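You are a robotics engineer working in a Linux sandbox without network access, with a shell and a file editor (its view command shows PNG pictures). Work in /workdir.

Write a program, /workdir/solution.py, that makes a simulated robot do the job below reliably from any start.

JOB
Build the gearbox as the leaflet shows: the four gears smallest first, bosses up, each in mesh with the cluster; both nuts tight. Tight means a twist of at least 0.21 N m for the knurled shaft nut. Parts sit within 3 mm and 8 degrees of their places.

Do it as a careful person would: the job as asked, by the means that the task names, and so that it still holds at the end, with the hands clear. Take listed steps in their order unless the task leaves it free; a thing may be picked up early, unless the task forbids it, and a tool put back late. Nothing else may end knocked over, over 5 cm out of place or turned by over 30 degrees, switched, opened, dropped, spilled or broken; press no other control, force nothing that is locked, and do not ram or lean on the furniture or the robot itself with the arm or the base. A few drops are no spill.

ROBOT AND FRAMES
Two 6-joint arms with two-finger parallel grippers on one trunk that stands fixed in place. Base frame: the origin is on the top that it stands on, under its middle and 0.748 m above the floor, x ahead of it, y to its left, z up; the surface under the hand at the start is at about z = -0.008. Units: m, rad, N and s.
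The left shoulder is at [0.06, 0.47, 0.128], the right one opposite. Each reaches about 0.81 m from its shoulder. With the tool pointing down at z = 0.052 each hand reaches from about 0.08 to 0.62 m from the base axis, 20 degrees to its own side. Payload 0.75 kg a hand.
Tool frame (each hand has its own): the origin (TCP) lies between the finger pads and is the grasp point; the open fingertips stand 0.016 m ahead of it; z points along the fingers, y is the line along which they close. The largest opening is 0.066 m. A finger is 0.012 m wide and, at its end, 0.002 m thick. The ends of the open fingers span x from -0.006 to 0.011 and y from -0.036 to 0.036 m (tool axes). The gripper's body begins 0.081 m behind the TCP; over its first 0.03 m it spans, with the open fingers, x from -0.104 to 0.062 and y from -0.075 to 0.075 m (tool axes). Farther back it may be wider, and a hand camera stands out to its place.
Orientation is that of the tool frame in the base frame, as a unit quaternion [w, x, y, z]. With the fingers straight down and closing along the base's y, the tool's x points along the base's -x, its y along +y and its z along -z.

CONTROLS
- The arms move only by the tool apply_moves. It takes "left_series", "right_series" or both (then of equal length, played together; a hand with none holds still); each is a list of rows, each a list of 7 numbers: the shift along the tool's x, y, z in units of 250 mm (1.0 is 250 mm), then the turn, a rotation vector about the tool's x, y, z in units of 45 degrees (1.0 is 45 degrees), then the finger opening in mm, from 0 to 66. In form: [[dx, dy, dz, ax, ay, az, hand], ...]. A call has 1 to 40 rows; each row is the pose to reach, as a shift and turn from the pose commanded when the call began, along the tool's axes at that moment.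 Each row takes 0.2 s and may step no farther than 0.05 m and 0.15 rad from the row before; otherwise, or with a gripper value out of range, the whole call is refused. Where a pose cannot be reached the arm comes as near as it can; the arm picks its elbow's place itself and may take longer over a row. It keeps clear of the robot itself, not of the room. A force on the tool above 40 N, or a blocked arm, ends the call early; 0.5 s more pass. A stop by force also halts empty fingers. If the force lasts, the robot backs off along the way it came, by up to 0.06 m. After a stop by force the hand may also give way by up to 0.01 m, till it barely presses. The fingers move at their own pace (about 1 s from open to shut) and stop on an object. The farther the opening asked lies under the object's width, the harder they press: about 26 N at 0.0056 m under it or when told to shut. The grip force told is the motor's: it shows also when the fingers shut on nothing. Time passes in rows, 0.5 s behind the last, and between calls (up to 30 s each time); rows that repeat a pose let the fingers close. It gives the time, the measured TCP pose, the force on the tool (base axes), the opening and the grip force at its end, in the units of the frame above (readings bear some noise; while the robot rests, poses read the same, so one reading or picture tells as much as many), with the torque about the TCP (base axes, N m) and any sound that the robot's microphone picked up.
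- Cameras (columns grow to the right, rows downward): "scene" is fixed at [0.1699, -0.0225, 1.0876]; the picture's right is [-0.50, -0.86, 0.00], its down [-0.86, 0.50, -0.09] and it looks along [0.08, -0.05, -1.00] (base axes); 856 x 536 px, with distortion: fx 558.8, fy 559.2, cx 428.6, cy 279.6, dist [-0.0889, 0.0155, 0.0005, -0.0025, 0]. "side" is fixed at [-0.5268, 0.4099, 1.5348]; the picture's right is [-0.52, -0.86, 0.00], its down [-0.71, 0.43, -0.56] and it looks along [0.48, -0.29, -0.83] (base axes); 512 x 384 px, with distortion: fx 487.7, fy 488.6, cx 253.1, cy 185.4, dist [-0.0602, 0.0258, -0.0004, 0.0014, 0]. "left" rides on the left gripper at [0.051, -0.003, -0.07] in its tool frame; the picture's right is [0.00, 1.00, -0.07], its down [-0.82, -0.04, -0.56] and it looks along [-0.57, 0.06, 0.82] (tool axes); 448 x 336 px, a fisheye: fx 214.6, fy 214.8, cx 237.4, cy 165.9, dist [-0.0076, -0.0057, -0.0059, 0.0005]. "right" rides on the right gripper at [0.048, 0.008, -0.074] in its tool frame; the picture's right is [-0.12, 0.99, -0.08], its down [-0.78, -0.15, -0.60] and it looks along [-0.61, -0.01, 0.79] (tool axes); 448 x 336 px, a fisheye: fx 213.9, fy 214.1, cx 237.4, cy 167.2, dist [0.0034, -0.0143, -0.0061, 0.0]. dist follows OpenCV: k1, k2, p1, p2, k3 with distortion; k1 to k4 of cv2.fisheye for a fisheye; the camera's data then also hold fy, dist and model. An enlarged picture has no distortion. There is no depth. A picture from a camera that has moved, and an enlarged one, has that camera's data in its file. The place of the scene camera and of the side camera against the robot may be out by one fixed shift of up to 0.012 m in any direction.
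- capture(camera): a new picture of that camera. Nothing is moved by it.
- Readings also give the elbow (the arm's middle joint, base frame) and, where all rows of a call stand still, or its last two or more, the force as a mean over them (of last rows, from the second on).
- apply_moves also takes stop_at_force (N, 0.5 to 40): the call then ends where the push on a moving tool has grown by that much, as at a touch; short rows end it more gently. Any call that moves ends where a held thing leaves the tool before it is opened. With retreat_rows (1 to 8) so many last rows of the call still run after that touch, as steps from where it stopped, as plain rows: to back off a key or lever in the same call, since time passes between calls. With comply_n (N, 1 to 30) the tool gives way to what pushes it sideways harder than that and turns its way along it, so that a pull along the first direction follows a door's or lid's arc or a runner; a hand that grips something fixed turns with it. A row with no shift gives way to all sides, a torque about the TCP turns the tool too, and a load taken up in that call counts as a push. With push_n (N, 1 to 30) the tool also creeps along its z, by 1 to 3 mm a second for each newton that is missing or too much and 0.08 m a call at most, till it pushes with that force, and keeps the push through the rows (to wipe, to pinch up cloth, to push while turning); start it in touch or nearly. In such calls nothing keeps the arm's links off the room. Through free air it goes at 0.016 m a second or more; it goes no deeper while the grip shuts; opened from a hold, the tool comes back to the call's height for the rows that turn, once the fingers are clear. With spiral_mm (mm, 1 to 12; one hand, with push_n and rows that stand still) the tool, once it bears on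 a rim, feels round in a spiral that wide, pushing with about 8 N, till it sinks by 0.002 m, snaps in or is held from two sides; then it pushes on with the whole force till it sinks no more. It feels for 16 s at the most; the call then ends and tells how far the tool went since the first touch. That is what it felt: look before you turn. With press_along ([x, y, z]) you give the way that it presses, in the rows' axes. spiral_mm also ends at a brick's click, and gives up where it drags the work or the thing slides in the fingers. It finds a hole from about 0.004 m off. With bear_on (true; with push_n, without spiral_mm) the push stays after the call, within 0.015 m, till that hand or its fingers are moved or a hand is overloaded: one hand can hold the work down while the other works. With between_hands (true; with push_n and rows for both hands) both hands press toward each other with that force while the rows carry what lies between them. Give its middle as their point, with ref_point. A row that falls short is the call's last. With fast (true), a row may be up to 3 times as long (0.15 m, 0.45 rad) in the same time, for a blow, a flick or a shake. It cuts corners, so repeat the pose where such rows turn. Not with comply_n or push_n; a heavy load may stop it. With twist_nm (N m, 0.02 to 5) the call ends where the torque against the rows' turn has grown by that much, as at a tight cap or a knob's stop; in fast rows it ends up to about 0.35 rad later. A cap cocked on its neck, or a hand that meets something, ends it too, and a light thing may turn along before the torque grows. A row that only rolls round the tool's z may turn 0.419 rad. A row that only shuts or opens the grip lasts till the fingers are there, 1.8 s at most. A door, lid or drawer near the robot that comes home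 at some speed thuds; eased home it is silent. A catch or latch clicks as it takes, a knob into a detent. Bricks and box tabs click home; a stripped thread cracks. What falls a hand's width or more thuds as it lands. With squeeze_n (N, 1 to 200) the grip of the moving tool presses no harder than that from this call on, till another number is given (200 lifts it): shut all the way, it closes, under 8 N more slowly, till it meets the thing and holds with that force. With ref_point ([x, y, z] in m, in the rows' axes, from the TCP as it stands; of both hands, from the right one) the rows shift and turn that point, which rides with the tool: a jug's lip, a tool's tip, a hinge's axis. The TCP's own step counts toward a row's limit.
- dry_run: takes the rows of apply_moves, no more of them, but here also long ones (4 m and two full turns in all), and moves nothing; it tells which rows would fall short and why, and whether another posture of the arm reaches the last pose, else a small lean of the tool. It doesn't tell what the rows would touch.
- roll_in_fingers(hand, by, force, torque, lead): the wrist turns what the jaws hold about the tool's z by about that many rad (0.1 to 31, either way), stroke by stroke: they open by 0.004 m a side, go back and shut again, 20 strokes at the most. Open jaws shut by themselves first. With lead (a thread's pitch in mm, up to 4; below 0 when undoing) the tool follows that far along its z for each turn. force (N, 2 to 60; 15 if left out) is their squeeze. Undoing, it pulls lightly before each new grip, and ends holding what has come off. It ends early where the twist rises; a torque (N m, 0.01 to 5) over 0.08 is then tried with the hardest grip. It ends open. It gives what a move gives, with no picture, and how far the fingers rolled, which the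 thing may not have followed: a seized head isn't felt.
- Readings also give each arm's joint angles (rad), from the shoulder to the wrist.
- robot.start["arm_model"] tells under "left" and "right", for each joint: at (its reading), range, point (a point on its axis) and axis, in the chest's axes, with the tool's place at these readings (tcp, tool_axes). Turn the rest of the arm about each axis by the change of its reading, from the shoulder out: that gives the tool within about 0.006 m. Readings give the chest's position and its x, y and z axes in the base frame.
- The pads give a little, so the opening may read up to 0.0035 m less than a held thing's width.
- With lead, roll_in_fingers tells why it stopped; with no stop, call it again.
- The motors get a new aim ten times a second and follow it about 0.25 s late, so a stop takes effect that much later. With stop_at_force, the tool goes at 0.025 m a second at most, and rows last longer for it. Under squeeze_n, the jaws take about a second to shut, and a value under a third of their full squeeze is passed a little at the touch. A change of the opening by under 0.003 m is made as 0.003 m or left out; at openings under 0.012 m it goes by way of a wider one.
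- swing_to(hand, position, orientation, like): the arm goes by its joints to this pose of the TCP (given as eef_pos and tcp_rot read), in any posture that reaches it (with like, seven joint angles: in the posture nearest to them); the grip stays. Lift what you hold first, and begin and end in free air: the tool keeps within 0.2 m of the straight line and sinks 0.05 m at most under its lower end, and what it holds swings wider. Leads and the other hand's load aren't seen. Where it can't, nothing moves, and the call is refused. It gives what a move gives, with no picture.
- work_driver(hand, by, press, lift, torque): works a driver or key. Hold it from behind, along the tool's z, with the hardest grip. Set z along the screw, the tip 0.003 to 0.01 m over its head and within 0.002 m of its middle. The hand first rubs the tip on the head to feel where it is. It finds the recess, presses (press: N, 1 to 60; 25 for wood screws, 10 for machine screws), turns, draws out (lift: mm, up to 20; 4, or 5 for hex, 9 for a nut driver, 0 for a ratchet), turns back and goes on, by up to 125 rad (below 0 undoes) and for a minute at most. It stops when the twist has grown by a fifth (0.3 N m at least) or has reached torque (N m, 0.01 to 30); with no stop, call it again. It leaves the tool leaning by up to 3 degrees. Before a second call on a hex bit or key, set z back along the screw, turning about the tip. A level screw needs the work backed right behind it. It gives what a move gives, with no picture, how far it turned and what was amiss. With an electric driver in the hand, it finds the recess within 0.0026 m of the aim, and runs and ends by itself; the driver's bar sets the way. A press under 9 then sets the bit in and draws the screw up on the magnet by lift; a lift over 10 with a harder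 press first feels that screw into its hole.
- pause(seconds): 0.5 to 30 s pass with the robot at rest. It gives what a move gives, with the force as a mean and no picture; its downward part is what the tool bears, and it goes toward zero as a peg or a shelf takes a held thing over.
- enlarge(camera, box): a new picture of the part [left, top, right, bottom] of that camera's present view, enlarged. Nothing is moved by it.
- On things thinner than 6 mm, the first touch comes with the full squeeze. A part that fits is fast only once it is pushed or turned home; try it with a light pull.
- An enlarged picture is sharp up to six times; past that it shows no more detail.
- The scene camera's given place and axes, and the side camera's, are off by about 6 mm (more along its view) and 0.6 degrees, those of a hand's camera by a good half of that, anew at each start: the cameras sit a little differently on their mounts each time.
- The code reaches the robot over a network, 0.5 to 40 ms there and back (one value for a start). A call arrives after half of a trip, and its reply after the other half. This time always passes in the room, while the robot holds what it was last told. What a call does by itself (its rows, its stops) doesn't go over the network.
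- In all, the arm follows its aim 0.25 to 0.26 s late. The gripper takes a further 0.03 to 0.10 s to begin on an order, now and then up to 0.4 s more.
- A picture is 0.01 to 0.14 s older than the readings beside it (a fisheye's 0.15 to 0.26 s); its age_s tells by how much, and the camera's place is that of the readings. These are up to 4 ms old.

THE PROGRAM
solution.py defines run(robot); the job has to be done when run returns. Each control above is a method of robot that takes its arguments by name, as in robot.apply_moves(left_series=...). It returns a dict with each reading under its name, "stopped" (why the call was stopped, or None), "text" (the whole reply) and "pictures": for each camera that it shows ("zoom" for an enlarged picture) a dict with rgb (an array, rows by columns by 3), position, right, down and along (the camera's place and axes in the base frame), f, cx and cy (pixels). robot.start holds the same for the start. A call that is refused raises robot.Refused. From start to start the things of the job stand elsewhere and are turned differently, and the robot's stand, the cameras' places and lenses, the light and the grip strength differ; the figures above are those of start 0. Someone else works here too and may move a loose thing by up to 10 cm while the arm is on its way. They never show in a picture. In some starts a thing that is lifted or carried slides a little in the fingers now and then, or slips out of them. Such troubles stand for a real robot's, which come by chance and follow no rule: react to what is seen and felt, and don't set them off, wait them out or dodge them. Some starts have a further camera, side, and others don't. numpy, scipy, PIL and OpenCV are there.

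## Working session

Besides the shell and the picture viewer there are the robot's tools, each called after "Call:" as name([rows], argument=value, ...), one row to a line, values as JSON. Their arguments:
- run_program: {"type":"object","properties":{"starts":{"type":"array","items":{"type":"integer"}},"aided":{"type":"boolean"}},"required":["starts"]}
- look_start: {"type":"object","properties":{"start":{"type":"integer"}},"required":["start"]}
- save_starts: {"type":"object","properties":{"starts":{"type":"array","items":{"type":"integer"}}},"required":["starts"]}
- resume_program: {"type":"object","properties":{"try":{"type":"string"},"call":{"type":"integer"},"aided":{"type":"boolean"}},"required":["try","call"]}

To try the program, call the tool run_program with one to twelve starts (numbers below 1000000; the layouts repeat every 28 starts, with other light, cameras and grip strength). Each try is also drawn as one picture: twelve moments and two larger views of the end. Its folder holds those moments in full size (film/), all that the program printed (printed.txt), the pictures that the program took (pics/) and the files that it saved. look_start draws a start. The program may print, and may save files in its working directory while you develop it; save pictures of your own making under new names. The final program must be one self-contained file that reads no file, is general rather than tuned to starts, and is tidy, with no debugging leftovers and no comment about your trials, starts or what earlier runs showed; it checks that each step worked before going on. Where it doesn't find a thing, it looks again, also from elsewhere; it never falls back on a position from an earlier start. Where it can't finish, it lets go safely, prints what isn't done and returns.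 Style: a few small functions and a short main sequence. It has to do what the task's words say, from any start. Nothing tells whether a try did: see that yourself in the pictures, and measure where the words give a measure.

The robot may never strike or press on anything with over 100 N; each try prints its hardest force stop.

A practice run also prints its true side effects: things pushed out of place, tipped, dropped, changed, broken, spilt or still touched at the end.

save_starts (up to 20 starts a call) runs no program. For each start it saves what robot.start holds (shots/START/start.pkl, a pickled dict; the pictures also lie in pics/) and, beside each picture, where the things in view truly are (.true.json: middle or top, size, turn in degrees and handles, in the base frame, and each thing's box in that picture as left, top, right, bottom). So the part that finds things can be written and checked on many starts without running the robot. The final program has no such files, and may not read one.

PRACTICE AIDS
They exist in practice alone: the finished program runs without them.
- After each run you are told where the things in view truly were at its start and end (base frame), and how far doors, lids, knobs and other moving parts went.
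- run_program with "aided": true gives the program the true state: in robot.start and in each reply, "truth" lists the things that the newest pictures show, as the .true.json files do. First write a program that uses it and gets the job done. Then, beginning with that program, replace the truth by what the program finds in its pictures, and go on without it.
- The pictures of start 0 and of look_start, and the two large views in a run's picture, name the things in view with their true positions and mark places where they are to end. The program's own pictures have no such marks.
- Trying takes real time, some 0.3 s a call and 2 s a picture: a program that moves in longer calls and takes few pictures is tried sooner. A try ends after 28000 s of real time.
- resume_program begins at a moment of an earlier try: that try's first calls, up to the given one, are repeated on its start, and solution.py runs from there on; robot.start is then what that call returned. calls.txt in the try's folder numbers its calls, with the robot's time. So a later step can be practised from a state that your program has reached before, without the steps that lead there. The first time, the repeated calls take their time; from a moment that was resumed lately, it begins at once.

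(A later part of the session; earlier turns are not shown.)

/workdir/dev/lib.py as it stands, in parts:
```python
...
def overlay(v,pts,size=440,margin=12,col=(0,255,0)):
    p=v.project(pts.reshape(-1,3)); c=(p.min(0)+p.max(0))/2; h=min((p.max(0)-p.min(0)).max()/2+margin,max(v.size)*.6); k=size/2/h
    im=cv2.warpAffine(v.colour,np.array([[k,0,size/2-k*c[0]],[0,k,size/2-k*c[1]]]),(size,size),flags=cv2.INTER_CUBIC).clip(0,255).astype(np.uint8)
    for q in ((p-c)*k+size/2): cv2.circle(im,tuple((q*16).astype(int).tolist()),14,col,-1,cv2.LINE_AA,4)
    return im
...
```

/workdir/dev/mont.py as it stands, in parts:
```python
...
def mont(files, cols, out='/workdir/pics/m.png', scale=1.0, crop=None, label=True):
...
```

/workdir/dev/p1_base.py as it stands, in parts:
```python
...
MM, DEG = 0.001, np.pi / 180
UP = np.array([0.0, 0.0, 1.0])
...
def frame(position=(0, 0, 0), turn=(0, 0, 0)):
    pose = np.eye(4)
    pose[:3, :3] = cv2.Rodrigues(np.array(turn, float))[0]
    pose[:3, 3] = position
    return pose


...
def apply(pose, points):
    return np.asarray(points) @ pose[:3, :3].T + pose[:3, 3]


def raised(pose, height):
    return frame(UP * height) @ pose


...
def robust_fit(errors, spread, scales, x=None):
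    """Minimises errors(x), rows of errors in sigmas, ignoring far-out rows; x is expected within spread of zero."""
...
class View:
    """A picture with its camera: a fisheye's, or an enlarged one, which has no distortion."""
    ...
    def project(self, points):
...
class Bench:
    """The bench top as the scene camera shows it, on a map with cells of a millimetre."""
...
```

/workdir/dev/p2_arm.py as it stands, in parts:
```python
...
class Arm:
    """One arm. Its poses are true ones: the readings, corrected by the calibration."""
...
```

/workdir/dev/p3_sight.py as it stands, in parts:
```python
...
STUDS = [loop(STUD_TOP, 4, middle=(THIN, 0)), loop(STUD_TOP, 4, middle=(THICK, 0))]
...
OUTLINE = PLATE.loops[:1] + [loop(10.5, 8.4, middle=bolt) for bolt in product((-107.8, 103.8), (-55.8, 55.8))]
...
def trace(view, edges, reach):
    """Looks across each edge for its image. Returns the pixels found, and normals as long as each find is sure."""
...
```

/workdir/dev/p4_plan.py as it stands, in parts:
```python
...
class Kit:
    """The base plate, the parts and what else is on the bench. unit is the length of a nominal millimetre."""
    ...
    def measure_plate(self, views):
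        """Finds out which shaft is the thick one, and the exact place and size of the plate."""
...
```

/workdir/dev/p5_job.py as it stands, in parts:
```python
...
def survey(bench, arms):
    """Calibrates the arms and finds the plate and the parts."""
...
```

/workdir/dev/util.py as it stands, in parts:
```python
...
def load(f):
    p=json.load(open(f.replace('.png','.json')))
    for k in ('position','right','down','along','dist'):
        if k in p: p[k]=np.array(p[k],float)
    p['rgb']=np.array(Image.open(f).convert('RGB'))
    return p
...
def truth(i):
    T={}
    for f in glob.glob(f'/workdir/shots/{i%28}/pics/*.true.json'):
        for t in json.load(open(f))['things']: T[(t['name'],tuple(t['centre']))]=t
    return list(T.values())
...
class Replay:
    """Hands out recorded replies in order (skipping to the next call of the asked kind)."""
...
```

```bash
cd /workdir/runs && cut -c1-170 018_start56/log.txt | grep -v descend | grep -v ' sink.*] $'
```

```text
[ 55] calibration [ 0.8  1.5 26.2  2.4  1.   2.1  1.8  1.4  3.7  0.9  0.7  1.5  0.8  1.1] [526, 413, 71, 328, 502, 370, 542, 680, 388, 348, 474, 625, 419, 471] -0.0067115
[ 55] calibration [1.  1.  2.5 2.3 1.7 1.9 1.8 1.6 2.5 1.3 0.9 1.7 0.7 1.5] [508, 425, 333, 483, 542, 380, 521, 660, 402, 363, 498, 645, 423, 480] -0.006286171445257376
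[ 55] calibration [0.9 1.1 2.5 2.9 1.5 1.7 1.9 1.3 2.4 1.2 1.1 1.7 0.7 1.4] [503, 421, 329, 499, 536, 385, 530, 651, 409, 365, 499, 633, 426, 478] -0.006133359215203473
[ 55] plate 0.7012741 [ 299.3 -115.9   -6.1] 93.38460939842797 0.000995565735844115
[ 61] thickness 0.8493911 0.12459351
[ 61] plate [ 298.9 -115.7   -5.3] [-0.3  0.5 -0.1 -0.  -0.   0. ] 1.0032730810244828
[ 61] spot bridge 0.85 [406.   -8.   -6.1]
[ 61] spot largest gear 0.75 [ 150.  -161.    -6.1]
[ 61] spot large gear 0.80 [ 425.  -306.    -6.1]
[ 61] spot gear cluster 0.67 [185.  179.   -6.1]
[ 61] spot small gear 0.77 [ 399.  -455.    -6.1]
[ 61] spot smallest gear 0.79 [351.  214.   -6.1]
[ 61] spot black shim 0.91 [266.  177.   28.7]
[ 61] spot bronze washer 0.87 [264.  227.   28.7]
[ 61] spot first nut 0.78 [320.   32.   -6.1]
[ 61] spot second nut 0.72 [424.   78.   -6.1]
[ 61] spot spacer collar 0.87 [ 296.  -458.    -6.1]
[ 61] ===== bronze washer 152.9
[ 61] plan bronze washer 18 (9 9) left [ 20.  -95.  -66.9] None
[ 66]   inspect 0.74 [ 1.  -0.6] 
[ 69]   at grip [-0.5 -0.3  0.4]
[ 73]   held 0.54 w -1.4 [0.4 0.5 0.9] 
[ 74]   plate [ 1.2  0.3 -1.9] 
[ 80]   sink 80 [ 0.3 -1.1 91.6] caught
[ 81]   hop [-0.2 -2.  95.3]
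[ 82]   sink 77 [ 0.8 -1.7 90.4] caught
[ 83]   hop [ 0.3 -1.7 93.5]
[ 84]   sink 75 [ 0.3 -2.  86.7] caught
[ 85]   hop [ 0.4 -1.7 85.1]
[ 86]   sink 67 [ 0.6 -1.6 75.7] caught
[ 87]   sink 58 [ 0.3 -1.7 70. ] caught
[ 88]   hop [ 0.5 -1.1 72.6]
[ 89]   sink 55 [ 0.4 -1.  64.4] caught
[ 90]   hop [ 0.4 -1.  63.6]
[ 91]   sink 46 [ 0.5 -1.1 57.4] caught
[ 92]   hop [ 0.2 -1.9 59.5]
[ 93]   sink 42 [ 0.6 -1.6 52.9] caught
[ 94]   hop [ 0.2 -1.4 54.7]
[ 95]   sink 37 [ 0.2 -1.2 46.7] caught
[ 96]   hop [ 0.2 -1.5 47.1]
[ 97]   sink 29 [ 0.6 -1.1 37.7] caught
[ 99]   hop [ 0.2 -1.6 35.3]
[101]   hop [ 0.2 -1.3 35.7]
[102]   sink 27 [ 0.3 -1.9 35.9] caught
[103]   hop [ 0.4 -1.3 34.3]
[105]   hop [ 0.3 -1.1 32.2]
[107]   hop [ 0.3 -1.  31.6]
[111]   plate [ 0.6 -0.1 -0.7] 
[112]   seat 0.51 [0. 0. 0.] 
[112] ===== spacer collar 295.6
[112] plan spacer collar 8 (3 4) right [10.   2.9 53.4] None
[115]   inspect 0.70 [-0.9  0. ] 
[118]   at grip [-0.3  0.3 -0.8]
[122]   held 0.49 w -1.4 [ 1.1  0.4 -0.9] 
[123]   plate [-0.  -0.8 -0.6] 
[134]   plate [-0.1 -0.4 -0.2] 
[135]   seat 0.40 [-1.   0.7  1. ] 
[135] ===== gear cluster 335.3
[135] plan gear cluster 21 (10 10) left [ 30.  -66.8 -66.9] None
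[139]   inspect 0.70 [0.7 0.9] 
[144]   at grip [ 0.1 -0.9 -0.1]
[148]   held 0.59 w -1.4 [ 1.5  0.6  0.4 -0.2 -1. ] 
[149]   plate [ 0.5  0.1 -0.2] 
[165]   plate [ 0.8  0.2 -0.9] 
[166]   seat 0.49 [ 0.9  0.4 -1.1] 
[166] ===== smallest gear 384.1
[166] plan smallest gear 34 (2 0) left [  0.  -41.3 -78.9] [153.  -2.]
[168]   inspect 0.78 [0.2 0.9] 
[171]   at grip [0.6 0.6 0.2]
[178] plan smallest gear 8 (3 4) right [10.  78.8 53.4] None
[181]   inspect 0.86 [-0.6 -0. ] 
[186]   at grip [-0.4 -0.1  0.3]
[189]    .. apply_moves {'stopped': 'stopped in row 3 (right hand): the held thing left the tool; the commanded pose is now the measured one'}
[189] SETBACK stopped in row 3 (right hand): the held thing left the tool; the comma [array([152.7,  -3.8, 133.5])]
[202]   candidate 0.78 [153.   -6.   -6.1]
[208]   examine 0.70 [151.8  -5.4  -3.5] [0.4 1. ] ['', '', '']
[208] plan smallest gear 8 (4 4) right [10.  78.8 53.4] None
[210]   inspect 0.81 [-0.6 -1.3] 
[219]   at grip [ 0.1  0.2 -1.9]
[223]   held 0.65 w -1.0 [ 1.1  0.2 -1.5] 
[224]   plate [ 0.2 -0.5 -0.5] 
[239]   hop [ 0.4  0.7 -0.6]
[243]   plate [ 0.1 -0.5 -0.1] 
[244]   seat 0.44 [-1.1  0.8 -0.5] 
[244] ===== small gear 518.3
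[244] plan small gear 2 (2 0) right [ 0.   2.5 53.4] None
[246]   inspect 0.74 [-0.1  0.5] 
[251]   at grip [ 0.6 -0.7 -1. ]
[253]    .. apply_moves {'stopped': 'stopped in row 5 (right hand): the held thing left the tool; the commanded pose is now the measured one'}
[253] SETBACK stopped in row 5 (right hand): the held thing left the tool; the comma [array([ 401.1, -452.8,   65.4])]
[266]   candidate 0.80 [ 399.  -453.    -6.1]
[272]   examine 0.74 [ 399.3 -453.3   -5.5] [-0.   0.2] ['', '', '']
[272] plan small gear 2 (2 0) right [ 0.   2.8 53.4] None
[274]   inspect 0.74 [-0.5  0.6] 
[277]   at grip [-0.8 -0.4  0.8]
[281]   held 0.64 w -1.0 [0.3 0.4 2.3] 
[282]   plate [ 0.2 -0.2 -0.7] 
[290]   hop [-0.4  1.4  4.7]
[292]   hop [-0.4  1.5  4.8]
[294]   hop [-0.4  1.6  4.5]
[296]   hop [-0.4  1.5 -0.5]
[300]   plate [ 0.2 -0.2 -0.1] 
[301]   seat 0.43 [-0.6  0.4  1.6] 
[301] ===== large gear 609.6
[301] plan large gear 2 (2 0) right [ 0.  24.2 53.4] None
[303]   inspect 0.75 [-0.4  1. ] 
[306]   at grip [ 0.2 -1.2  0.5]
[310]   held 0.68 w -1.0 [-0.   0.7  1.6] 
[311]   plate [-0.   0.  -0.4] 
[320]   hop [0.8 0.9 3.8]
[322]   hop [0.5 1.  3.7]
[324]   hop [0.5 0.7 3.5]
[326]   hop [ 0.2  0.8 -0.3]
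[330]   plate [ 0.1 -0.4  0.1] 
[331]   seat 0.44 [-0.7  0.5  0.1] 
[331] ===== largest gear 651.4
[331] plan largest gear 2 (2 0) right [ 0.  73.8 53.4] None
[333]   inspect 0.84 [-1.4  1.9] 
[336]   at grip [ 0.8  0.1 -0.8]
[340]   held 0.67 w -1.0 [0.7 0.5 1.6] 
[341]   plate [ 0.1 -0.1 -0.4] 
[347]   hop [ 0.5  0.9 -1.2]
[351]   plate [ 0.3 -0.2 -0. ] 
[352]   seat 0.55 [0. 0. 0.] 
[352] ===== black shim 678.5
[352] plan black shim 26 (1 0) left [  0.  -54.9 -78.9] [153.  -2.]
[355]   inspect 0.78 [1.6 1.1] 
[364]   at grip [-0.8  1.1 -0.5]
[371] plan black shim 0 (0 0) right [ 0.  78.8 53.4] None
[374]   inspect 0.74 [-0.9  3.2] 
[379]   at grip [-0.6 -0.9 -2.7]
[383]   held 0.70 w -1.3 [ 0.2  0.1 -6.9] 
[384]   plate [ 0.2 -0.2 -0.6] 
[393]   plate [-0.2 -0.4 -0.2] 
[394]   seat 0.51 [-0.8  0.5 -1. ] 
[394]   bare 0.12018673
[394] ===== bridge 753.4
[394] plan bridge 29 (27 1) right [ 0.  89.9 93.4] None
[396]   inspect 0.84 [-0.4  2.1] 
[403]   at grip [-0.5  0.5 -0.4]
[407]   held 0.62 w -0.8 [ 0.4  0.7  1.9 -0.  -0.7] 
[408]   plate [-0.5  0.  -1. ] 
[415]   plate [ 0.2 -0.  -0.3] 
[416]   seat 0.42 [-1.2 -0.1 -0.7] 
[416] ===== first nut 781.9
[416] plan first nut 5 (5 0) right [ 0.  47.6 53.4] None
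[418]   inspect 0.61 [-0.4  1.8] 
[421]   at grip [1.2 0.3 1. ]
[425]   held 0.43 w -2.7 [2.3 0.5 3.5] 
[426]   plate [-0.2 -0.2 -0.8] 
[435]   plate [ 0.3 -0.4 -0.3] 
[436]   seat 0.71 [-0.7  0.5  7.1] 
[442]   pinch [0.3 1.3 1.2]
[444]   stroke 2.2 w 25.2 [-0.5  2. ]
[448]   pinch [-0.1  0.1  0. ]
[450]   stroke 2.2 w 27.0 [ 0.1 -0.1]
[453]   pinch [ 0.5 -1.   0.3]
[455]   stroke 2.2 w 25.2 [-0.1 -0.4]
[458]   pinch [-0.1 -0.  -1. ]
[460]   stroke 2.2 w 27.0 [0.2 0.2]
[463]   pinch [ 0.8 -0.7 -0.1]
[465]   stroke 2.2 w 25.2 [ 0.6 -0.9]
[467]   pinch [ 1.  -0.6  1. ]
[469]   stroke 2.2 w 25.3 [-0.6  1.2]
[473]   pinch [ 0.8 -0.  -1.2]
[475]    .. apply_moves {'stopped': 'stopped in row 18 (right hand): the torque grew by the amount asked; the commanded pose is now the measured one'}
[475]   stroke 2.1 w 25.3 [-1.7  3.3]
[480]   pinch [-0.4  0.6 -0.1]
[482]    .. apply_moves {'stopped': 'stopped in row 16 (right hand): the torque grew by the amount asked; the commanded pose is now the measured one'}
[482]   tight -0.19 w 25.2 [ 0.  -0.5] [0.37, -0.2, 0.0] 25.9
[486]   plate [ 0.2 -0.3 -0. ] 
[487]   seat 0.72 [-0.4  0.3 -0.4] 
[487] ===== second nut 917.8
[487] plan second nut 31 (6 0) left [  0.   27.9 -78.9] [153.  -2.]
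[490]   inspect 0.61 [0.2 1.1] 
[493]   at grip [-0.4  0.2 -2.5]
[500] plan second nut 0 (0 0) right [ 0.  78.8 58.3] None
[503]   inspect 0.69 [-0.3 -0.1] 
[506]   at grip [ 0.2 -0.9 -0.2]
[510]   held 0.43 w -1.3 [-0.5  0.3 -0.3] 
[511]   plate [-0.   0.1 -0.7] 
[518]   hop [0.8 1.3 5.9]
[523]   plate [ 0.2  0.1 -0.8] 
[524]   seat 0.70 [-0.5  0.3  7.2] 
[530]   pinch [0.6 0.4 0.3]
[532]   stroke 2.2 w 26.9 [0.2 0.1]
[535]   pinch [ 0.2 -0.3 -1.8]
[537]   stroke 2.2 w 25.2 [0.2 0.1]
[541]   pinch [ 0.5  0.  -1.5]
[543]   stroke 2.2 w 27.0 [ 0.6 -1. ]
[546]   pinch [-0.8  0.  -0.3]
[548]   stroke 2.2 w 25.2 [-0.2  0.9]
[553]   pinch [-0.6  1.1 -0.1]
[555]   stroke 2.2 w 27.0 [ 0.2 -0. ]
[560]   pinch [-0.6  1.1  2. ]
[562]   stroke 2.2 w 25.2 [ 0.4 -0.4]
[567]   pinch [0.3 0.2 0.5]
[569]    .. apply_moves {'stopped': 'stopped in row 17 (right hand): the torque grew by the amount asked; the commanded pose is now the measured one'}
[569]   stroke 1.8 w 25.7 [-1.9  1.6]
[571]   pinch [ 0.8 -0.5 -0.8]
[573]    .. apply_moves {'stopped': 'stopped in row 11 (right hand): the torque grew by the amount asked; the commanded pose is now the measured one'}
[573]   tight -0.39 w 25.7 [-0.1 -0.2] [-0.46, 0.16, 0.04] 26.4
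[577]   plate [-0.   0.  -0.7] 
[578]   seat 0.71 [-0.3  0.2  0.6] 
[579] END [] 1105.9
```

```bash
cd /workdir/runs && cut -c1-170 018_start60/log.txt | grep -v spot | head -50; echo; cut -c1-170 018_start63/log.txt | grep -v spot | head -75
```

```text
[ 55] calibration [ 1.1  4.1  3.6  0.5  2.1  3.5  1.   1.6  3.6 20.   3.   1.4  0.9  1.4] [609, 507, 324, 627, 729, 491, 637, 588, 428, 35, 585, 658, 448, 471] -0.0111976
[ 55] calibration [1.4 4.5 3.3 0.4 3.2 4.  1.  3.1 1.3 2.9 2.4 0.7 0.9 4.2] [613, 494, 317, 618, 772, 498, 659, 599, 430, 327, 575, 666, 451, 516] -0.011722866242435355
[ 55] calibration [1.3 4.1 3.3 0.4 3.  4.2 1.1 3.1 1.2 2.9 2.3 0.7 0.8 4.2] [617, 497, 324, 623, 774, 502, 656, 600, 416, 315, 585, 669, 459, 512] -0.01179757843237049
[ 55] plate 0.65691143 [243.2  11.3 -11.8] 88.25816637825933 0.0009935192351878152
[ 62] thickness 0.67467034 0.32240927
[ 62] plate [243.8   9.8 -15.2] [-0.7  0.4 -3.6 -0.  -0.  -0.2] 0.9944554476166897
[ 62] ===== bronze washer 155.6
[ 62] plan bronze washer 11 (6 5) left [ 10.  -62.4 -66.8] None
[ 64]   inspect 0.67 [ 0.5 -1.1] 
[ 66]    descend 0 [ 1.4  0.6 -0.4]
[ 67]   at grip [-1.4 -0.7 -0.9]
[ 71]   held 0.57 w -2.3 [ 2.9  0.8 -2.2] 
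[ 72]   plate [ 0.2 -1.6 -2.4] 
[ 77]    descend 2 [-0.   0.4 -1. ]
[ 78]   sink 101 [  1.3  -0.8 103.1] 
[ 79]   sink 85 [ 1.4 -2.1 88.7] 
[ 80]   sink 71 [ 0.9 -0.9 73.1] 
[ 81]   sink 55 [ 0.9 -1.2 57. ] 
[ 82]   sink 39 [ 0.7 -1.1 40.4] 
[ 83]   sink 27 [ 0.8 -1.  30.1] 
[ 87]   plate [ 0.7 -2.8 -2.6] 
[ 88]   seat 0.53 [0.  0.  2.8] 
[ 95]    .. apply_moves {'stopped': 'stopped in row 3 (left hand): the force on the tool passed its limit at 40 N (the readings are from after the stop); the commanded po
[ 95] SETBACK stopped in row 3 (left hand): the force on the tool passed its limit a [array([247.6,  36. ,  46.5])]
[ 97]   plate [ 0.9 -3.1 -2.5] 
[ 98]   seat 0.53 [0.  0.  2.8] 
[105]    .. apply_moves {'stopped': 'stopped in row 3 (left hand): the force on the tool passed its limit at 48 N (the readings are from after the stop); the commanded po
[105] SETBACK stopped in row 3 (left hand): the force on the tool passed its limit a [array([246.3,  35.5,  46.5])]
[107]   plate [ 0.8 -2.8 -2.6] 
[108]   seat 0.53 [0.  0.  2.8] 
[115]    .. apply_moves {'stopped': 'stopped in row 3 (left hand): the force on the tool passed its limit at 44 N (the readings are from after the stop); the commanded po
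[115] SETBACK stopped in row 3 (left hand): the force on the tool passed its limit a [array([247.2,  37.4,  46.3])]
[117]   plate [ 0.9 -2.9 -2.7] 
[118]   seat 0.54 [0.  0.  2.8] 
[125]    .. apply_moves {'stopped': 'stopped in row 3 (left hand): the force on the tool passed its limit at 43 N (the readings are from after the stop); the commanded po
[125] SETBACK stopped in row 3 (left hand): the force on the tool passed its limit a [array([245.8,  35. ,  46.4])]
[127]   plate [ 0.6 -3.  -2.6] 
[128]   seat 0.52 [0.  0.  2.8] 
[135]    .. apply_moves {'stopped': 'stopped in row 3 (left hand): the force on the tool passed its limit at 50 N (the readings are from after the stop); the commanded po
[135] SETBACK stopped in row 3 (left hand): the force on the tool passed its limit a [array([248. ,  36.2,  46.5])]
[137]   plate [ 1.  -2.9 -2.6] 
[138]   seat 0.54 [-0.  -0.   2.8] 
[145]    .. apply_moves {'stopped': 'stopped in row 3 (left hand): the force on the tool passed its limit at 40 N (the readings are from after the stop); the commanded po
[145] SETBACK stopped in row 3 (left hand): the force on the tool passed its limit a [array([246.6,  36.3,  46.7])]
[147]   plate [ 0.8 -2.7 -2.6] 
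[148]   seat 0.53 [0.  0.  2.8] 
[155]    .. apply_moves {'stopped': 'stopped in row 3 (left hand): the force on the tool passed its limit at 45 N (the readings are from after the stop); the commanded po
[155] SETBACK stopped in row 3 (left hand): the force on the tool passed its limit a [array([245.5,  35.3,  46.5])]
[157]   plate [ 0.8 -2.8 -2.5] 
[158]   seat 0.53 [0.  0.  2.8] 

[ 55] calibration [ 1.4 10.7  2.6  0.4  0.8  0.8  1.7  1.2 10.9 13.4  0.5  1.2  0.6  6.2] [452, 215, 278, 379, 640, 327, 482, 651, 210, 155, 433, 756, 458, 422] -0.004658
[ 55] calibration [ 1.8 16.9  2.9  0.6  0.6  0.9  1.1  1.2  4.1  5.7  0.7  1.3  0.9  4.8] [463, 212, 278, 405, 638, 317, 452, 640, 260, 210, 446, 734, 456, 429] -0.005225
[ 55] calibration [2.1 5.5 2.3 0.5 0.7 1.5 1.4 1.2 1.  2.1 1.1 1.7 0.9 3.3] [457, 386, 293, 404, 641, 326, 465, 653, 419, 293, 427, 734, 456, 449] -0.005082942421933156
[ 55] plate 0.5824491 [232.7 -65.4  -5.1] 90.89023447132628 0.0009698318660582714
[ 61] thickness 0.87806064 0.28278387
[ 61] plate [230.6 -64.2  -6.1] [-0.3  1.  -1.4 -0.   0.  -4.9] 1.0012406032152021
[ 61] ===== bronze washer 153.3
[ 61] plan bronze washer 9 (5 5) left [ 10.  -65.7 -71.4] None
[ 65]   inspect 0.69 [ 1.1 -1.2] 
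[ 69]    descend 1 [ 0.8  0.1 -0.9]
[ 70]   at grip [-0.7  0.6 -0.3]
[ 74]   held 0.51 w -2.0 [ 1.4  0.8 -2.2] 
[ 75]   plate [-1.3  0.7  0.4] 
[ 82]    descend 3 [ 0.3 -0.3 -0.1]
[ 83]   sink 98 [  1.2  -1.5 107.3] caught
[ 84]   hop [  0.6  -0.5 108.2]
[ 85]   sink 90 [  1.1  -2.  106.9] caught
[ 86]   hop [  1.   -0.4 108.7]
[ 87]   sink 91 [  0.8  -1.6 102. ] caught
[ 88]   hop [  2.   -1.1 101. ]
[ 89]   sink 83 [  2.   -1.2 100.9] caught
[ 90]   hop [  2.1  -1.1 101. ]
[ 91]   sink 83 [  2.1  -1.2 100.9] caught
[ 92]   hop [  2.   -1.1 101. ]
[ 93]   sink 83 [  2.   -1.2 100.9] caught
[ 94]   hop [  2.1  -1.  101. ]
[ 95]   sink 83 [  2.   -1.2 100.9] caught
[ 96]   hop [  2.   -1.1 101. ]
[ 97]   sink 83 [  2.   -1.3 100.9] caught
[ 98]   hop [  2.1  -1.  101. ]
[ 99]   sink 83 [  2.1  -1.2 100.9] caught
[100]   hop [  2.   -1.1 101. ]
[101]   sink 83 [  2.1  -1.2 100.9] caught
[102]   hop [  2.   -1.  100.9]
[103]   sink 83 [  2.   -1.3 100.9] caught
[104]   hop [  2.1  -1.1 101. ]
[105]   sink 83 [  2.   -1.2 100.9] caught
[106]   hop [  2.1  -1.1 101. ]
[107]   sink 83 [  2.1  -1.1 100.9] caught
[108]   hop [  2.   -1.  100.9]
[109]   sink 83 [  2.1  -1.1 100.8] caught
[110]   hop [  2.   -1.  100.9]
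[110] SETBACK it catches on its shaft [array([230.4, -35.6, 129.1])]
[115]   plate [-0.1 -1.  -0.7] 
[116]   seat 0.09 [  0.4   0.1 100.5] 
[116] SETBACK it is not on its shaft [array([217.5,   5.7, 181.4])]
[126]   candidate 0.55 [224.  -16.   -5.1]
[132]   examine 0.61 [225.5 -17.1  19.1] [2.4 4.6] ['', '', '']
[132] plan bronze washer 25 (13 12) left [ 30.  -71.2 -71.4] None
[135]    .. apply_moves {'left hand out of reach, approached as far as the arm can': 'row 32 (row 32: joint 5 at its end (1 is at the shoulder); short by 0.014 m and 0.10
[137]   inspect 0.59 [-0.6  5.2] 
[141]    descend 1 [ 0.3  1.2 -1.7]
[142]   at grip [-0.6  0.8 -8.9]
[143] SETBACK it is not between the fingers [array([234.8,  -7.5,  39.1])]
[146] plan bronze washer 26 (15 12) left [ 30.  -86.1 -71.4] None
[148]   inspect 0.48 [14.8  1.4] 
[150]    descend 0 [-0.2  1.  -2. ]
[151]   at grip [-2.2  0.8 -9.3]
[152] SETBACK it is not between the fingers [array([245. ,  -8.3,  37.2])]
[155] plan bronze washer 34 (23 12) left [ 30.  -84.5 -71.4] None
[157]   inspect 0.48 [  6.9 -13.8] 
[167]    descend 4 [-0.8 -0.9 -3.3]
[168]    .. apply_moves {'stopped': 'stopped in row 4 (left hand): the force on the tool passed its limit at 46 N (the readings are from after the stop); the commanded po
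[168]   at grip [ -1.2  -1.8 -17.5]
[169] SETBACK it is not between the fingers [array([230.9, -20.1,  47.4])]
[172] plan bronze washer 26 (15 12) left [  30.  -144.3  -71.4] None
[174]   inspect 0.53 [ 3.5 -2.4] 
[176]    descend 0 [-1.4 -0.1 -1.8]
[177]   at grip [-1.4 -1.  -8.7]
[178] SETBACK it is not between the fingers [array([260.4, -24. ,  39.5])]
[181] plan bronze washer 27 (15 12) left [  30.  -159.1  -71.4] None
[183]   inspect 0.54 [ 2.4 -6.9] 
[185]    descend 0 [-0.5  0.7 -0.9]
[186]   at grip [-1.3  0.8 -8.8]
[187] SETBACK it is not between the fingers [array([261.2, -31.9,  38.9])]
```

```bash
cd /workdir/dev && cat mont.py; ls ../runs/018_start63/ov | head -20; ls ../runs/018_start63/ ../runs/018_start63/film; python mont.py a 3 0.72 ../runs/018_start63/ov/0074* ../runs/018_start63/ov/0075* ../runs/018_start63/ov/0116* ../runs/018_start60/ov/0071* ../runs/018_start60/ov/0087* ../runs/018_start60/ov/0088*
```

```text
import sys
from PIL import Image, ImageDraw
def mont(files, cols, out='/workdir/pics/m.png', scale=1.0, crop=None, label=True):
    ims=[]
    for f in files:
        m=Image.open(f).convert('RGB') if isinstance(f,str) else (f if isinstance(f,Image.Image) else Image.fromarray(f).convert('RGB'))
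        if crop: m=m.crop(crop)
        if scale!=1: m=m.resize((int(m.width*scale),int(m.height*scale)),Image.LANCZOS)
        if label and isinstance(f,str): ImageDraw.Draw(m).text((3,3),'/'.join(f.split('/')[-3:]).replace('/pics',''),fill=(255,255,0))
        ims.append(m)
    w=max(m.width for m in ims); h=max(m.height for m in ims)
    W=Image.new('RGB',(w*cols,h*((len(ims)+cols-1)//cols)))
    for i,m in enumerate(ims): W.paste(m,((i%cols)*w,(i//cols)*h))
    W.save(out)
if __name__=='__main__':
    mont(sys.argv[4:],int(sys.argv[2]),'/workdir/pics/'+sys.argv[1]+'.png',float(sys.argv[3]))
0065_inspect.jpg
0074_held.jpg
0075_plate.jpg
0115_plate.jpg
0116_seat.jpg
0132_examine0.jpg
0132_examine1.jpg
0132_examine2.jpg
0137_inspect.jpg
0148_inspect.jpg
0157_inspect.jpg
0174_inspect.jpg
0183_inspect.jpg
0192_inspect.jpg
0206_inspect.jpg
0215_inspect.jpg
0232_examine0.jpg
0232_examine1.jpg
0232_examine2.jpg
0236_inspect.jpg
../runs/018_start63/:
calls.pkl
calls.txt
film
film.png
log.txt
ov
pics
printed.txt
solution.py
state.pkl
views.pkl

../runs/018_start63/film:
00_0s.png
01_31s.png
02_60s.png
03_80s.png
04_109s.png
05_187s.png
06_239s.png
07_304s.png
08_383s.png
09_450s.png
10_567s.png
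11_641s.png
```

View /workdir/pics/a.png

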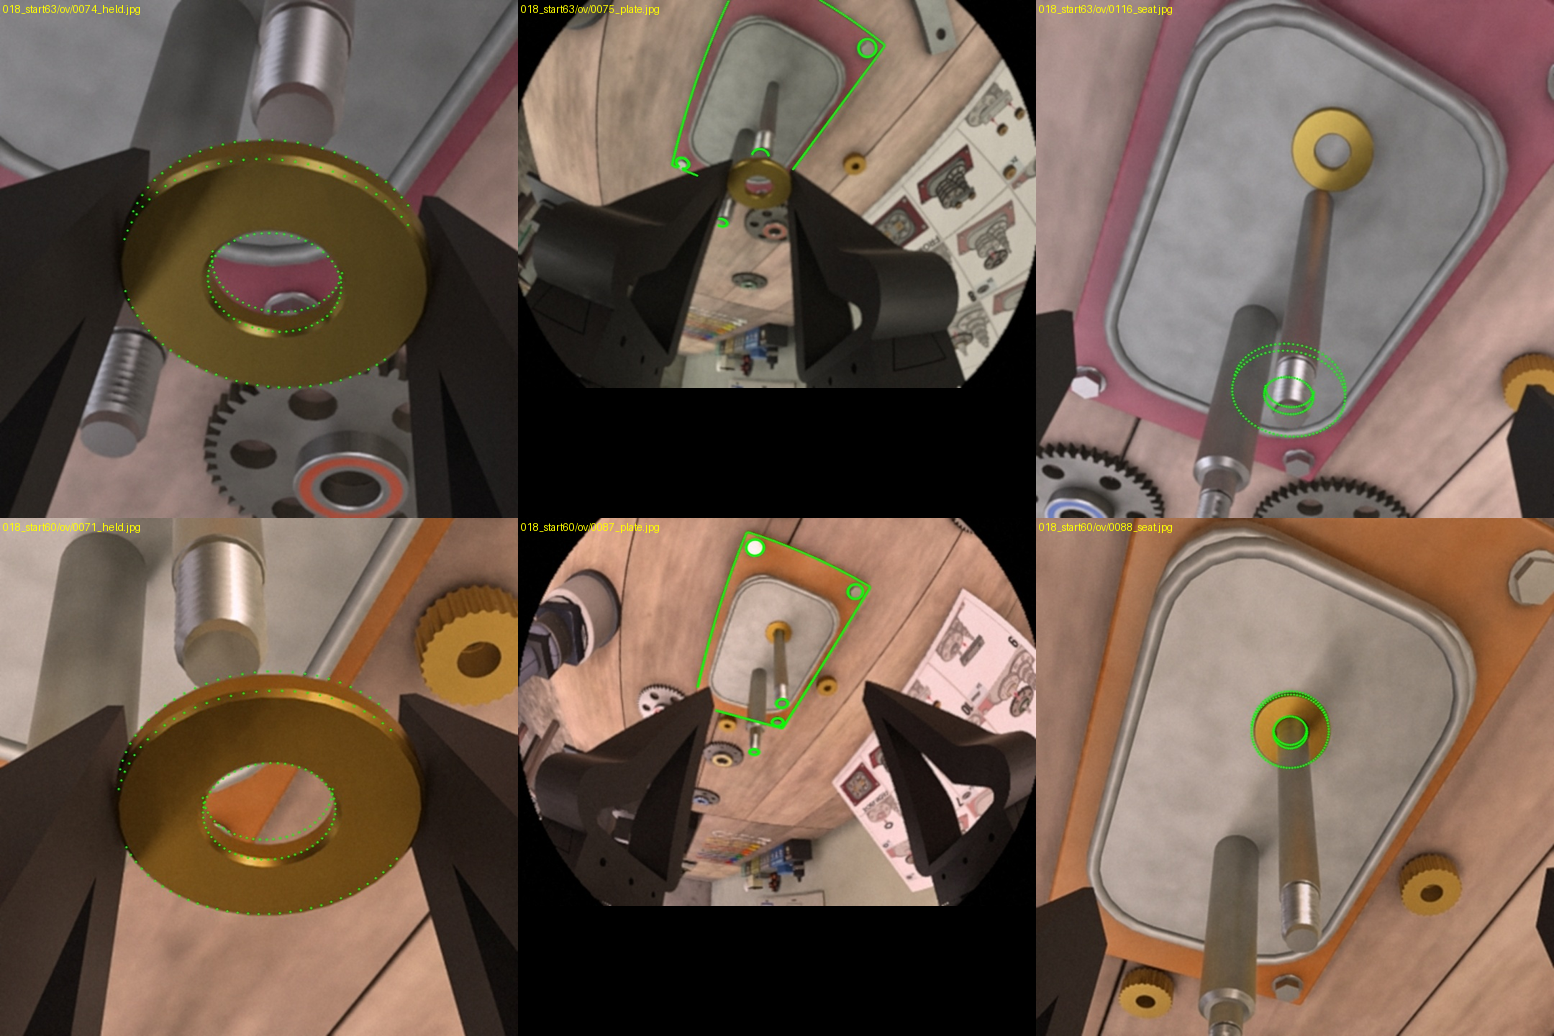

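```bash
cd /workdir/dev && cat util.py lib.py; ls ../runs/018_start63/pics | sed -n 40,70p | tr '\n' ' '
```

```text
import numpy as np, json, glob, pickle, cv2
from PIL import Image
from mont import mont
def load(f):
    p=json.load(open(f.replace('.png','.json')))
    for k in ('position','right','down','along','dist'):
        if k in p: p[k]=np.array(p[k],float)
    p['rgb']=np.array(Image.open(f).convert('RGB'))
    return p
def proj(p,P):
    d=np.asarray(P,float)-p['position']
    X,Y,Z=d@p['right'],d@p['down'],d@p['along']
    if p.get('model')=='fisheye':
        r=np.hypot(X,Y)+1e-12; th=np.arctan2(r,Z); k=p['dist']; t2=th*th
        td=th*(1+k[0]*t2+k[1]*t2**2+k[2]*t2**3+k[3]*t2**4)
        x,y=X/r*td,Y/r*td
    else:
        x,y=X/Z,Y/Z
        if 'dist' in p:
            k1,k2,p1,p2,k3=p['dist']; r2=x*x+y*y; s=1+k1*r2+k2*r2*r2
            x,y=x*s+2*p1*x*y+p2*(r2+2*x*x), y*s+p1*(r2+2*y*y)+2*p2*x*y
    return np.stack([p['f']*x+p['cx'],p.get('fy',p['f'])*y+p['cy']],-1)
def truth(i):
    T={}
    for f in glob.glob(f'/workdir/shots/{i%28}/pics/*.true.json'):
        for t in json.load(open(f))['things']: T[(t['name'],tuple(t['centre']))]=t
    return list(T.values())
def ortho(p,x0,x1,y0,y1,z,res):
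    xs=np.arange(x1,x0,-res); ys=np.arange(y1,y0,-res)
    X,Y=np.meshgrid(xs,ys,indexing='ij')
    uv=proj(p,np.stack([X,Y,np.full_like(X,z)],-1)).astype(np.float32)
    return cv2.remap(p['rgb'],uv[...,0],uv[...,1],cv2.INTER_LINEAR)
def calls(d):
    L=[]
    with open(d+'/calls.pkl','rb') as f:
        while True:
            try: L.append(pickle.load(f))
            except Exception: break
    F=sorted([f for f in glob.glob(d+'/pics/*.png') if not f.split('/')[-1].startswith('000_')],key=lambda f:int(f.split('/')[-1].split('_')[0]))
    P=[c for c in L if c[1] in('capture','enlarge') and 'refused' not in c[3]]
    if len(F)!=len(P): print('pics',len(F),len(P))
    for c,f in zip(P[::-1],F[::-1]) if len(F)>len(P) else zip(P,F): c[3]['file']=f
    return L
class Replay:
    """Hands out recorded replies in order (skipping to the next call of the asked kind)."""
    class Refused(Exception): pass
    def __init__(s,d):
        s.L=calls(d); s.i=0; s.start=s.L[0][3]
        for c,p in s.start['pictures'].items():
            p['rgb']=np.array(Image.open(f'{d}/pics/000_{c}.png').convert('RGB'))
    def get(s,i):
        r=s.L[i][3]
        if 'file' in r:
            r=dict(r); r['pictures']={c:dict(p,rgb=np.array(Image.open(r['file']).convert('RGB'))) for c,p in r['pictures'].items()}
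        return r
    def __getattr__(s,name):
        def call(**kw):
            s.i+=1
            while s.L[s.i][1]!=name: s.i+=1
            return s.get(s.i)
        return call
import pickle, sys, time
from util import *
import os
for _f in ('p1_base.py','p2_arm.py','p3_sight.py','p4_plan.py','p5_job.py'):
    if os.path.exists('/workdir/dev/'+_f): exec(compile(open('/workdir/dev/'+_f).read(),_f,'exec'))
np.set_printoptions(precision=2, suppress=True, linewidth=200)
def oldview(d):
    v=View.__new__(View); v.colour=np.exp(d['colour'])-12; v.focal=np.ones(2)*d['focal']; v.centre=d['centre']; v.pose=d['pose']; v.lens=None; return v
def loadv(s):
    V,SP,z=pickle.load(open(f'views_{s}.pkl','rb')); return [(t,oldview(d)) for t,d in V],z
def overlay(v,pts,size=440,margin=12,col=(0,255,0)):
    p=v.project(pts.reshape(-1,3)); c=(p.min(0)+p.max(0))/2; h=min((p.max(0)-p.min(0)).max()/2+margin,max(v.size)*.6); k=size/2/h
    im=cv2.warpAffine(v.colour,np.array([[k,0,size/2-k*c[0]],[0,k,size/2-k*c[1]]]),(size,size),flags=cv2.INTER_CUBIC).clip(0,255).astype(np.uint8)
    for q in ((p-c)*k+size/2): cv2.circle(im,tuple((q*16).astype(int).tolist()),14,col,-1,cv2.LINE_AA,4)
    return im
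SH={'bronze washer':WASHER,'black shim':SHIM,'spacer collar':COLLAR,'knurled shaft nut':NUT,'stepped gear cluster':CLUSTER,'bearing bridge':BRIDGE,'smallest gear':gear(37),'small gear':gear(41),'large gear':gear(45),'largest gear':gear(48)}
def log(*a): print(*a)
def bench_from(d,z=None,tiles=None):
    R=Replay('/workdir/runs/'+d); B=Bench(R); B.z=-.008 if z is None else z; B.photograph(); return R,B
def showmap(B,K=None):
    im=np.clip(np.exp(B.colour)-12,0,255).astype(np.uint8).copy()
    if K is not None:
        for m,c in ((K.to_clutter,(0,255,255)),(K.to_tall,(255,0,255))):
            for q in cv2.findContours(np.uint8(m<=0),cv2.RETR_LIST,cv2.CHAIN_APPROX_NONE)[0]: cv2.polylines(im,[q*K.CELL],True,c)
        for p in K.parts:
            if p.pose is not None:
                q=((meet_level(B.view.pose[:3,3],p.pose[:3,3]+UP*min(p.shape.height,14)*K.unit-B.view.pose[:3,3],B.z)[:2]-B.LOW)*1e3).astype(int)[::-1].tolist()
                cv2.circle(im,q,int(p.shape.radius+6),(0,255,0),2); cv2.putText(im,p.name,(q[0]+20,q[1]-15),0,.6,(255,255,0),2)
    return im
039_left.png 045_right.json 045_right.png 049_right.json 049_right.png 052_right.json 052_right.png 056_right.json 056_right.png 060_right.json 060_right.png 064_right.json 064_right.png 068_right.json 068_right.png 073_zoom.json 073_zoom.png 075_zoom.json 075_zoom.png 078_zoom.json 078_zoom.png 083_zoom.json 083_zoom.png 094_zoom.json 094_zoom.png 095_left.json 095_left.png 142_left.json 142_left.png 143_zoom.json 143_zoom.png 
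```

```bash
cd /workdir/dev && ls ../runs && cat > mkplate.py <<'E'
from lib import *
import os
os.makedirs('pl',exist_ok=True)
class Stop(Exception): pass
def grab(self,views):
    pickle.dump((self.plate,self.unit,self.bench.z,[dict(v.__dict__,colour=v.colour.astype(np.uint8)) for v in views+[self.bench.view]]),open(f'pl/{d}.pkl','wb')); raise Stop
Kit.measure_plate=grab
for d in sys.argv[1:]:
    R=Replay('/workdir/runs/'+d); B=Bench(R); arms=l,r=Arm(R,'left',B),Arm(R,'right',B); l.other,r.other=r,l
    try: survey(B,arms)
    except Stop: pass
E
time python mkplate.py 018_start56 018_start60 018_start63 018_start64 2>&1 | grep -v calib
```

```text
003_start1
004_start1
005_start28
005_start29
005_start30
006_start1
007_start0
007_start2
007_start5
008_start0
008_start2
009_start2
009_start28
010_start0
011_start0
011_start2
011_start3
012_start2
013_start2
014_start2
015_start2
016_start0
017_start0
018_start56
018_start60
018_start63
018_start64
plate 0.7012741 [ 299.28 -115.86   -6.13] 93.38460939842797 0.000995565735844115
plate 0.65691143 [243.15  11.28 -11.8 ] 88.25816637825933 0.0009935192351878152
plate 0.5824491 [232.7  -65.36  -5.08] 90.89023447132628 0.0009698318660582714
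plate 0.65363157 [253.56 -84.72  -3.48] 90.23847353017305 0.0009699474251126873
real	3m56.578s
user	3m52.474s
sys	0m2.852s
```

```bash
cd /workdir/dev && (python mkplate.py 011_start0 011_start2 011_start3 > o1.txt 2>&1 &) ; cat > pv.py <<'E'
from lib import *
def loadp(d):
    P,u,z,V=pickle.load(open(f'pl/{d}.pkl','rb')); views=[]
    for q in V:
        v=View.__new__(View); v.__dict__.update(q); v.colour=v.colour.astype(np.float32); views.append(v)
    B=Bench(None); B.z=z; B.view=views.pop(); K=Kit(B); K.plate,K.unit=P,u
    return K,views
if __name__=='__main__':
    ims=[]
    for d in sys.argv[1:]:
        K,V=loadp(d); P0=K.plate; K.measure_plate(V)
        ims.append(overlay(K.bench.view,apply(P0,np.concatenate(OUTLINE)[:,0]*K.unit),500))
        for v in V: ims.append(overlay(v,np.r_[K.outline[:,0],apply(K.plate,np.concatenate(STUDS)[::2,0]*K.unit)],500)); print(v.size)
    mont(ims,4,'/workdir/pics/a.png')
E
python pv.py 018_start63 018_start60
```

```text
thickness 0.87806064 0.28278387
plate [230.63 -64.17  -6.11] [-0.35  0.99 -1.37 -0.    0.   -4.87] 1.0012406032152021
[448 448]
[448 448]
[448 448]
thickness 0.67467034 0.32240927
plate [243.84   9.8  -15.24] [-0.74  0.42 -3.63 -0.   -0.   -0.17] 0.9944554476166897
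[448 448]
[448 448]
[448 448]
```

View /workdir/pics/a.png

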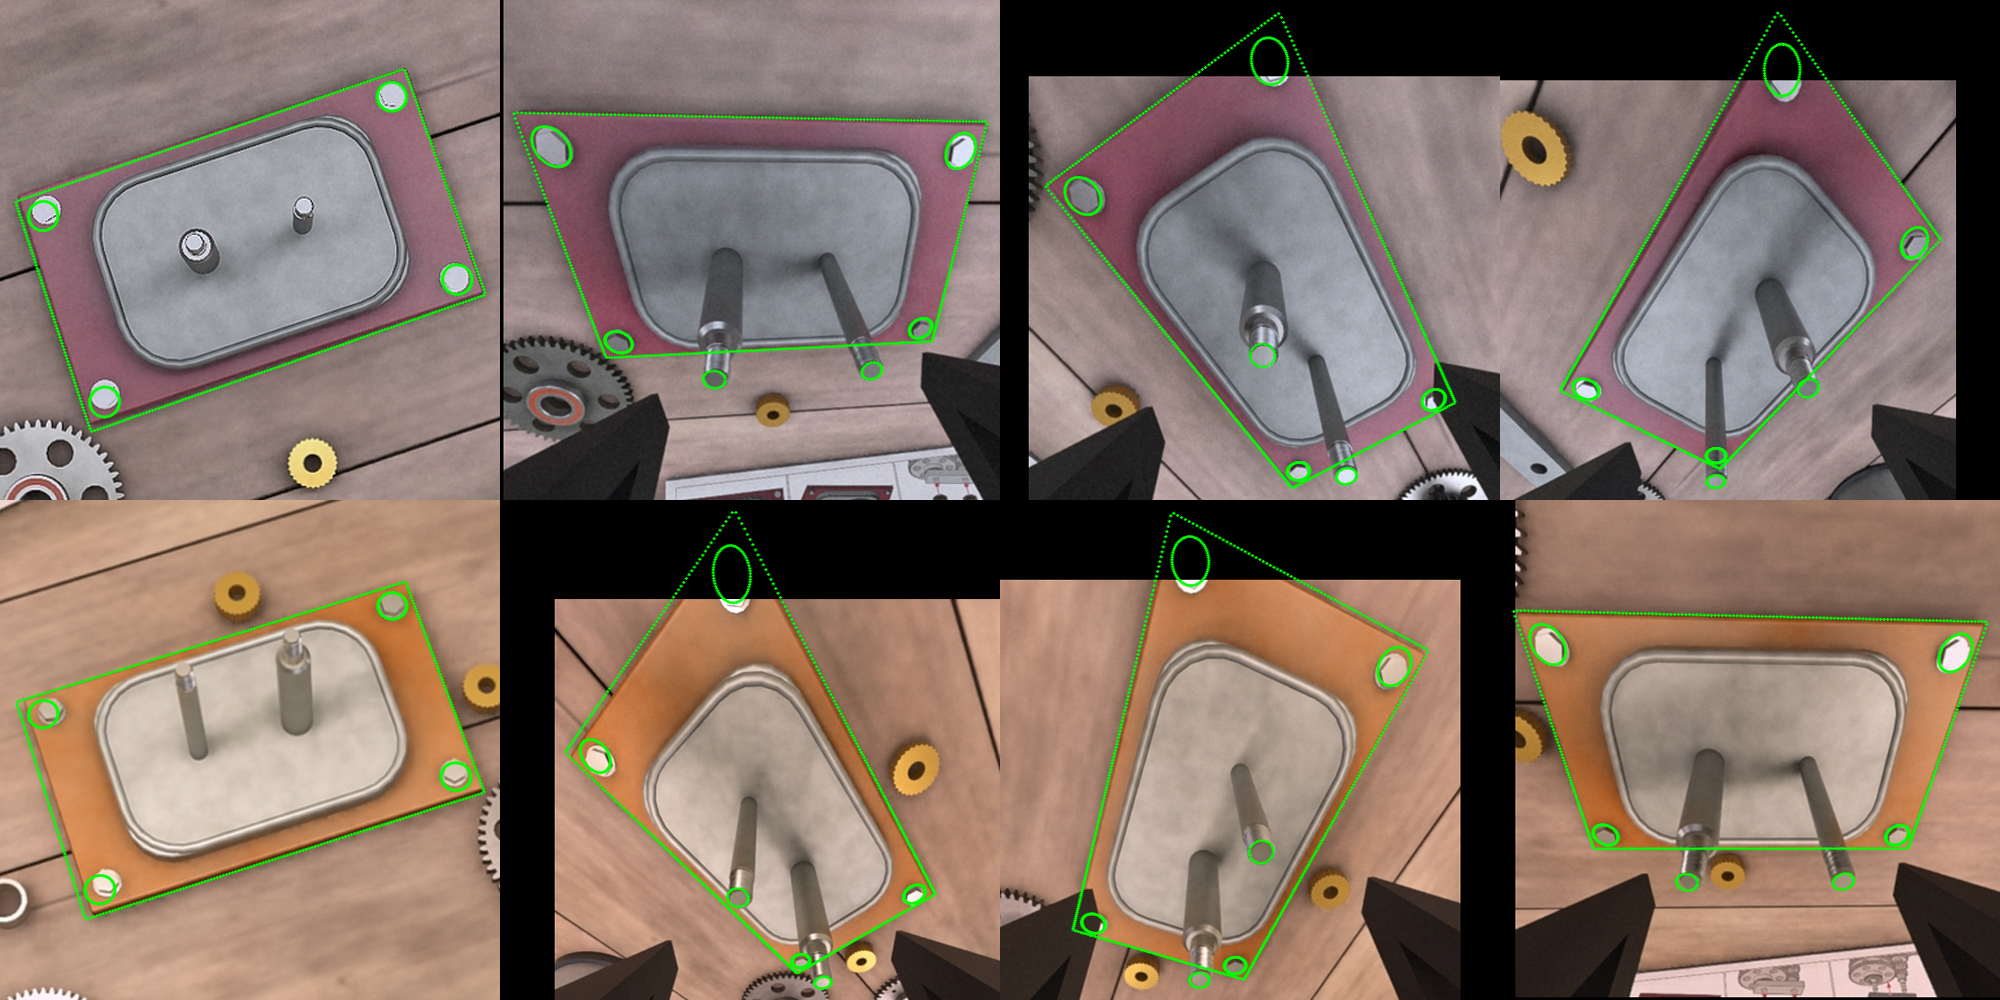

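```bash
cd /workdir/dev && cat o1.txt | grep -v calib | tail -5; ls pl; cat > pm.py <<'E'
from pv import *
def model(p):
    L,W,cx,cy,bx,by,sep,top,r,br=p
    def box(a,b,z):
        c=np.array([[a,b],[-a,b],[-a,-b],[a,-b],[a,b]])+[cx,cy]; t=np.linspace(.02,.98,61)[:,None]
        return np.concatenate([np.stack([np.c_[(c[i]+(c[i+1]-c[i])*t),np.full(61,z)][s] for s in (np.s_[:-1],np.s_[1:])],1) for i in range(4)])
    def circ(z,r,m):
        a=np.linspace(0,2*np.pi,41); q=np.c_[np.cos(a)*r+m[0],np.sin(a)*r+m[1],np.full(41,z)]; return np.stack([q[:-1],q[1:]],1)
    return np.concatenate([box(L,W,8)]+[circ(10.5,br,(cx+i*bx,cy+j*by)) for i in(-1,1) for j in (-1,1)]+[circ(top,r,(s*sep,0)) for s in(-1,1)])
p0=np.array([117.5,68.1,-2,0,105.8,55.8,30,136,4,8.4])
for d in sorted(os.listdir('pl')):
    K,V=loadp(d[:-4]); log=lambda *a:0; import lib; lib.log=log; K.measure_plate(V)
    dz=K.plate[2,3]-K.bench.z; u=K.unit+dz/136; G=raised(K.plate,-dz)
    x=np.zeros(13)
    placed=lambda x: apply(G@frame([x[0]*MM,x[1]*MM,0],UP*x[2]*DEG),model(p0+x[3:])*u)
    def errors(x):
        P=placed(x).mean(1); return np.concatenate([((v.project(P)-px)*n).sum(1) for v,(px,n) in zip(V,T)])[:,None]/.5
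    for reach in (6,5,4,3,2,2,1.5,1.5):
        T=[trace(v,placed(x),reach) for v in V]; x=robust_fit(errors,np.ones(13)*3,(reach,reach*.7),x)
    n=int(d.split('start')[1][:-4]); s=[t for t in truth(n) if t['name']=='largest gear'][0]
    print(d,f'u {u*1e3:.3f}',(p0+x[3:])*u*1e3,'rms',f'{np.median(abs(errors(x))):.2f}',s['size'])
E
python pm.py
```

```text
011_start0.pkl
011_start2.pkl
018_start56.pkl
018_start60.pkl
018_start63.pkl
018_start64.pkl
011_start0.pkl u 0.998 [119.9   69.    -1.55  -0.69 106.3   55.92  29.65 135.82   4.03   8.41] rms 0.35 [0.099, 0.099, 0.018]
011_start2.pkl u 0.930 [111.43  63.5   -1.53  -0.07  99.2   52.38  28.11 126.34   3.79   7.68] rms 0.60 [0.093, 0.093, 0.017]
018_start56.pkl u 1.001 [118.96  68.15  -1.18  -0.   105.55  55.87  29.57 136.02   4.21   8.36] rms 0.69 [0.099, 0.099, 0.018]
018_start60.pkl u 0.968 [115.75  66.37  -2.64  -0.3  103.28  54.8   29.23 131.98   4.19   7.91] rms 0.78 [0.095, 0.095, 0.017]
018_start63.pkl u 0.962 [115.31  65.52  -0.87   0.19 102.31  53.55  28.63 131.11   3.84   7.89] rms 0.43 [0.095, 0.095, 0.017]
018_start64.pkl u 0.969 [115.75  66.55  -1.56  -0.28 102.9   54.19  28.89 132.     3.93   7.99] rms 0.42 [0.096, 0.096, 0.017]
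```

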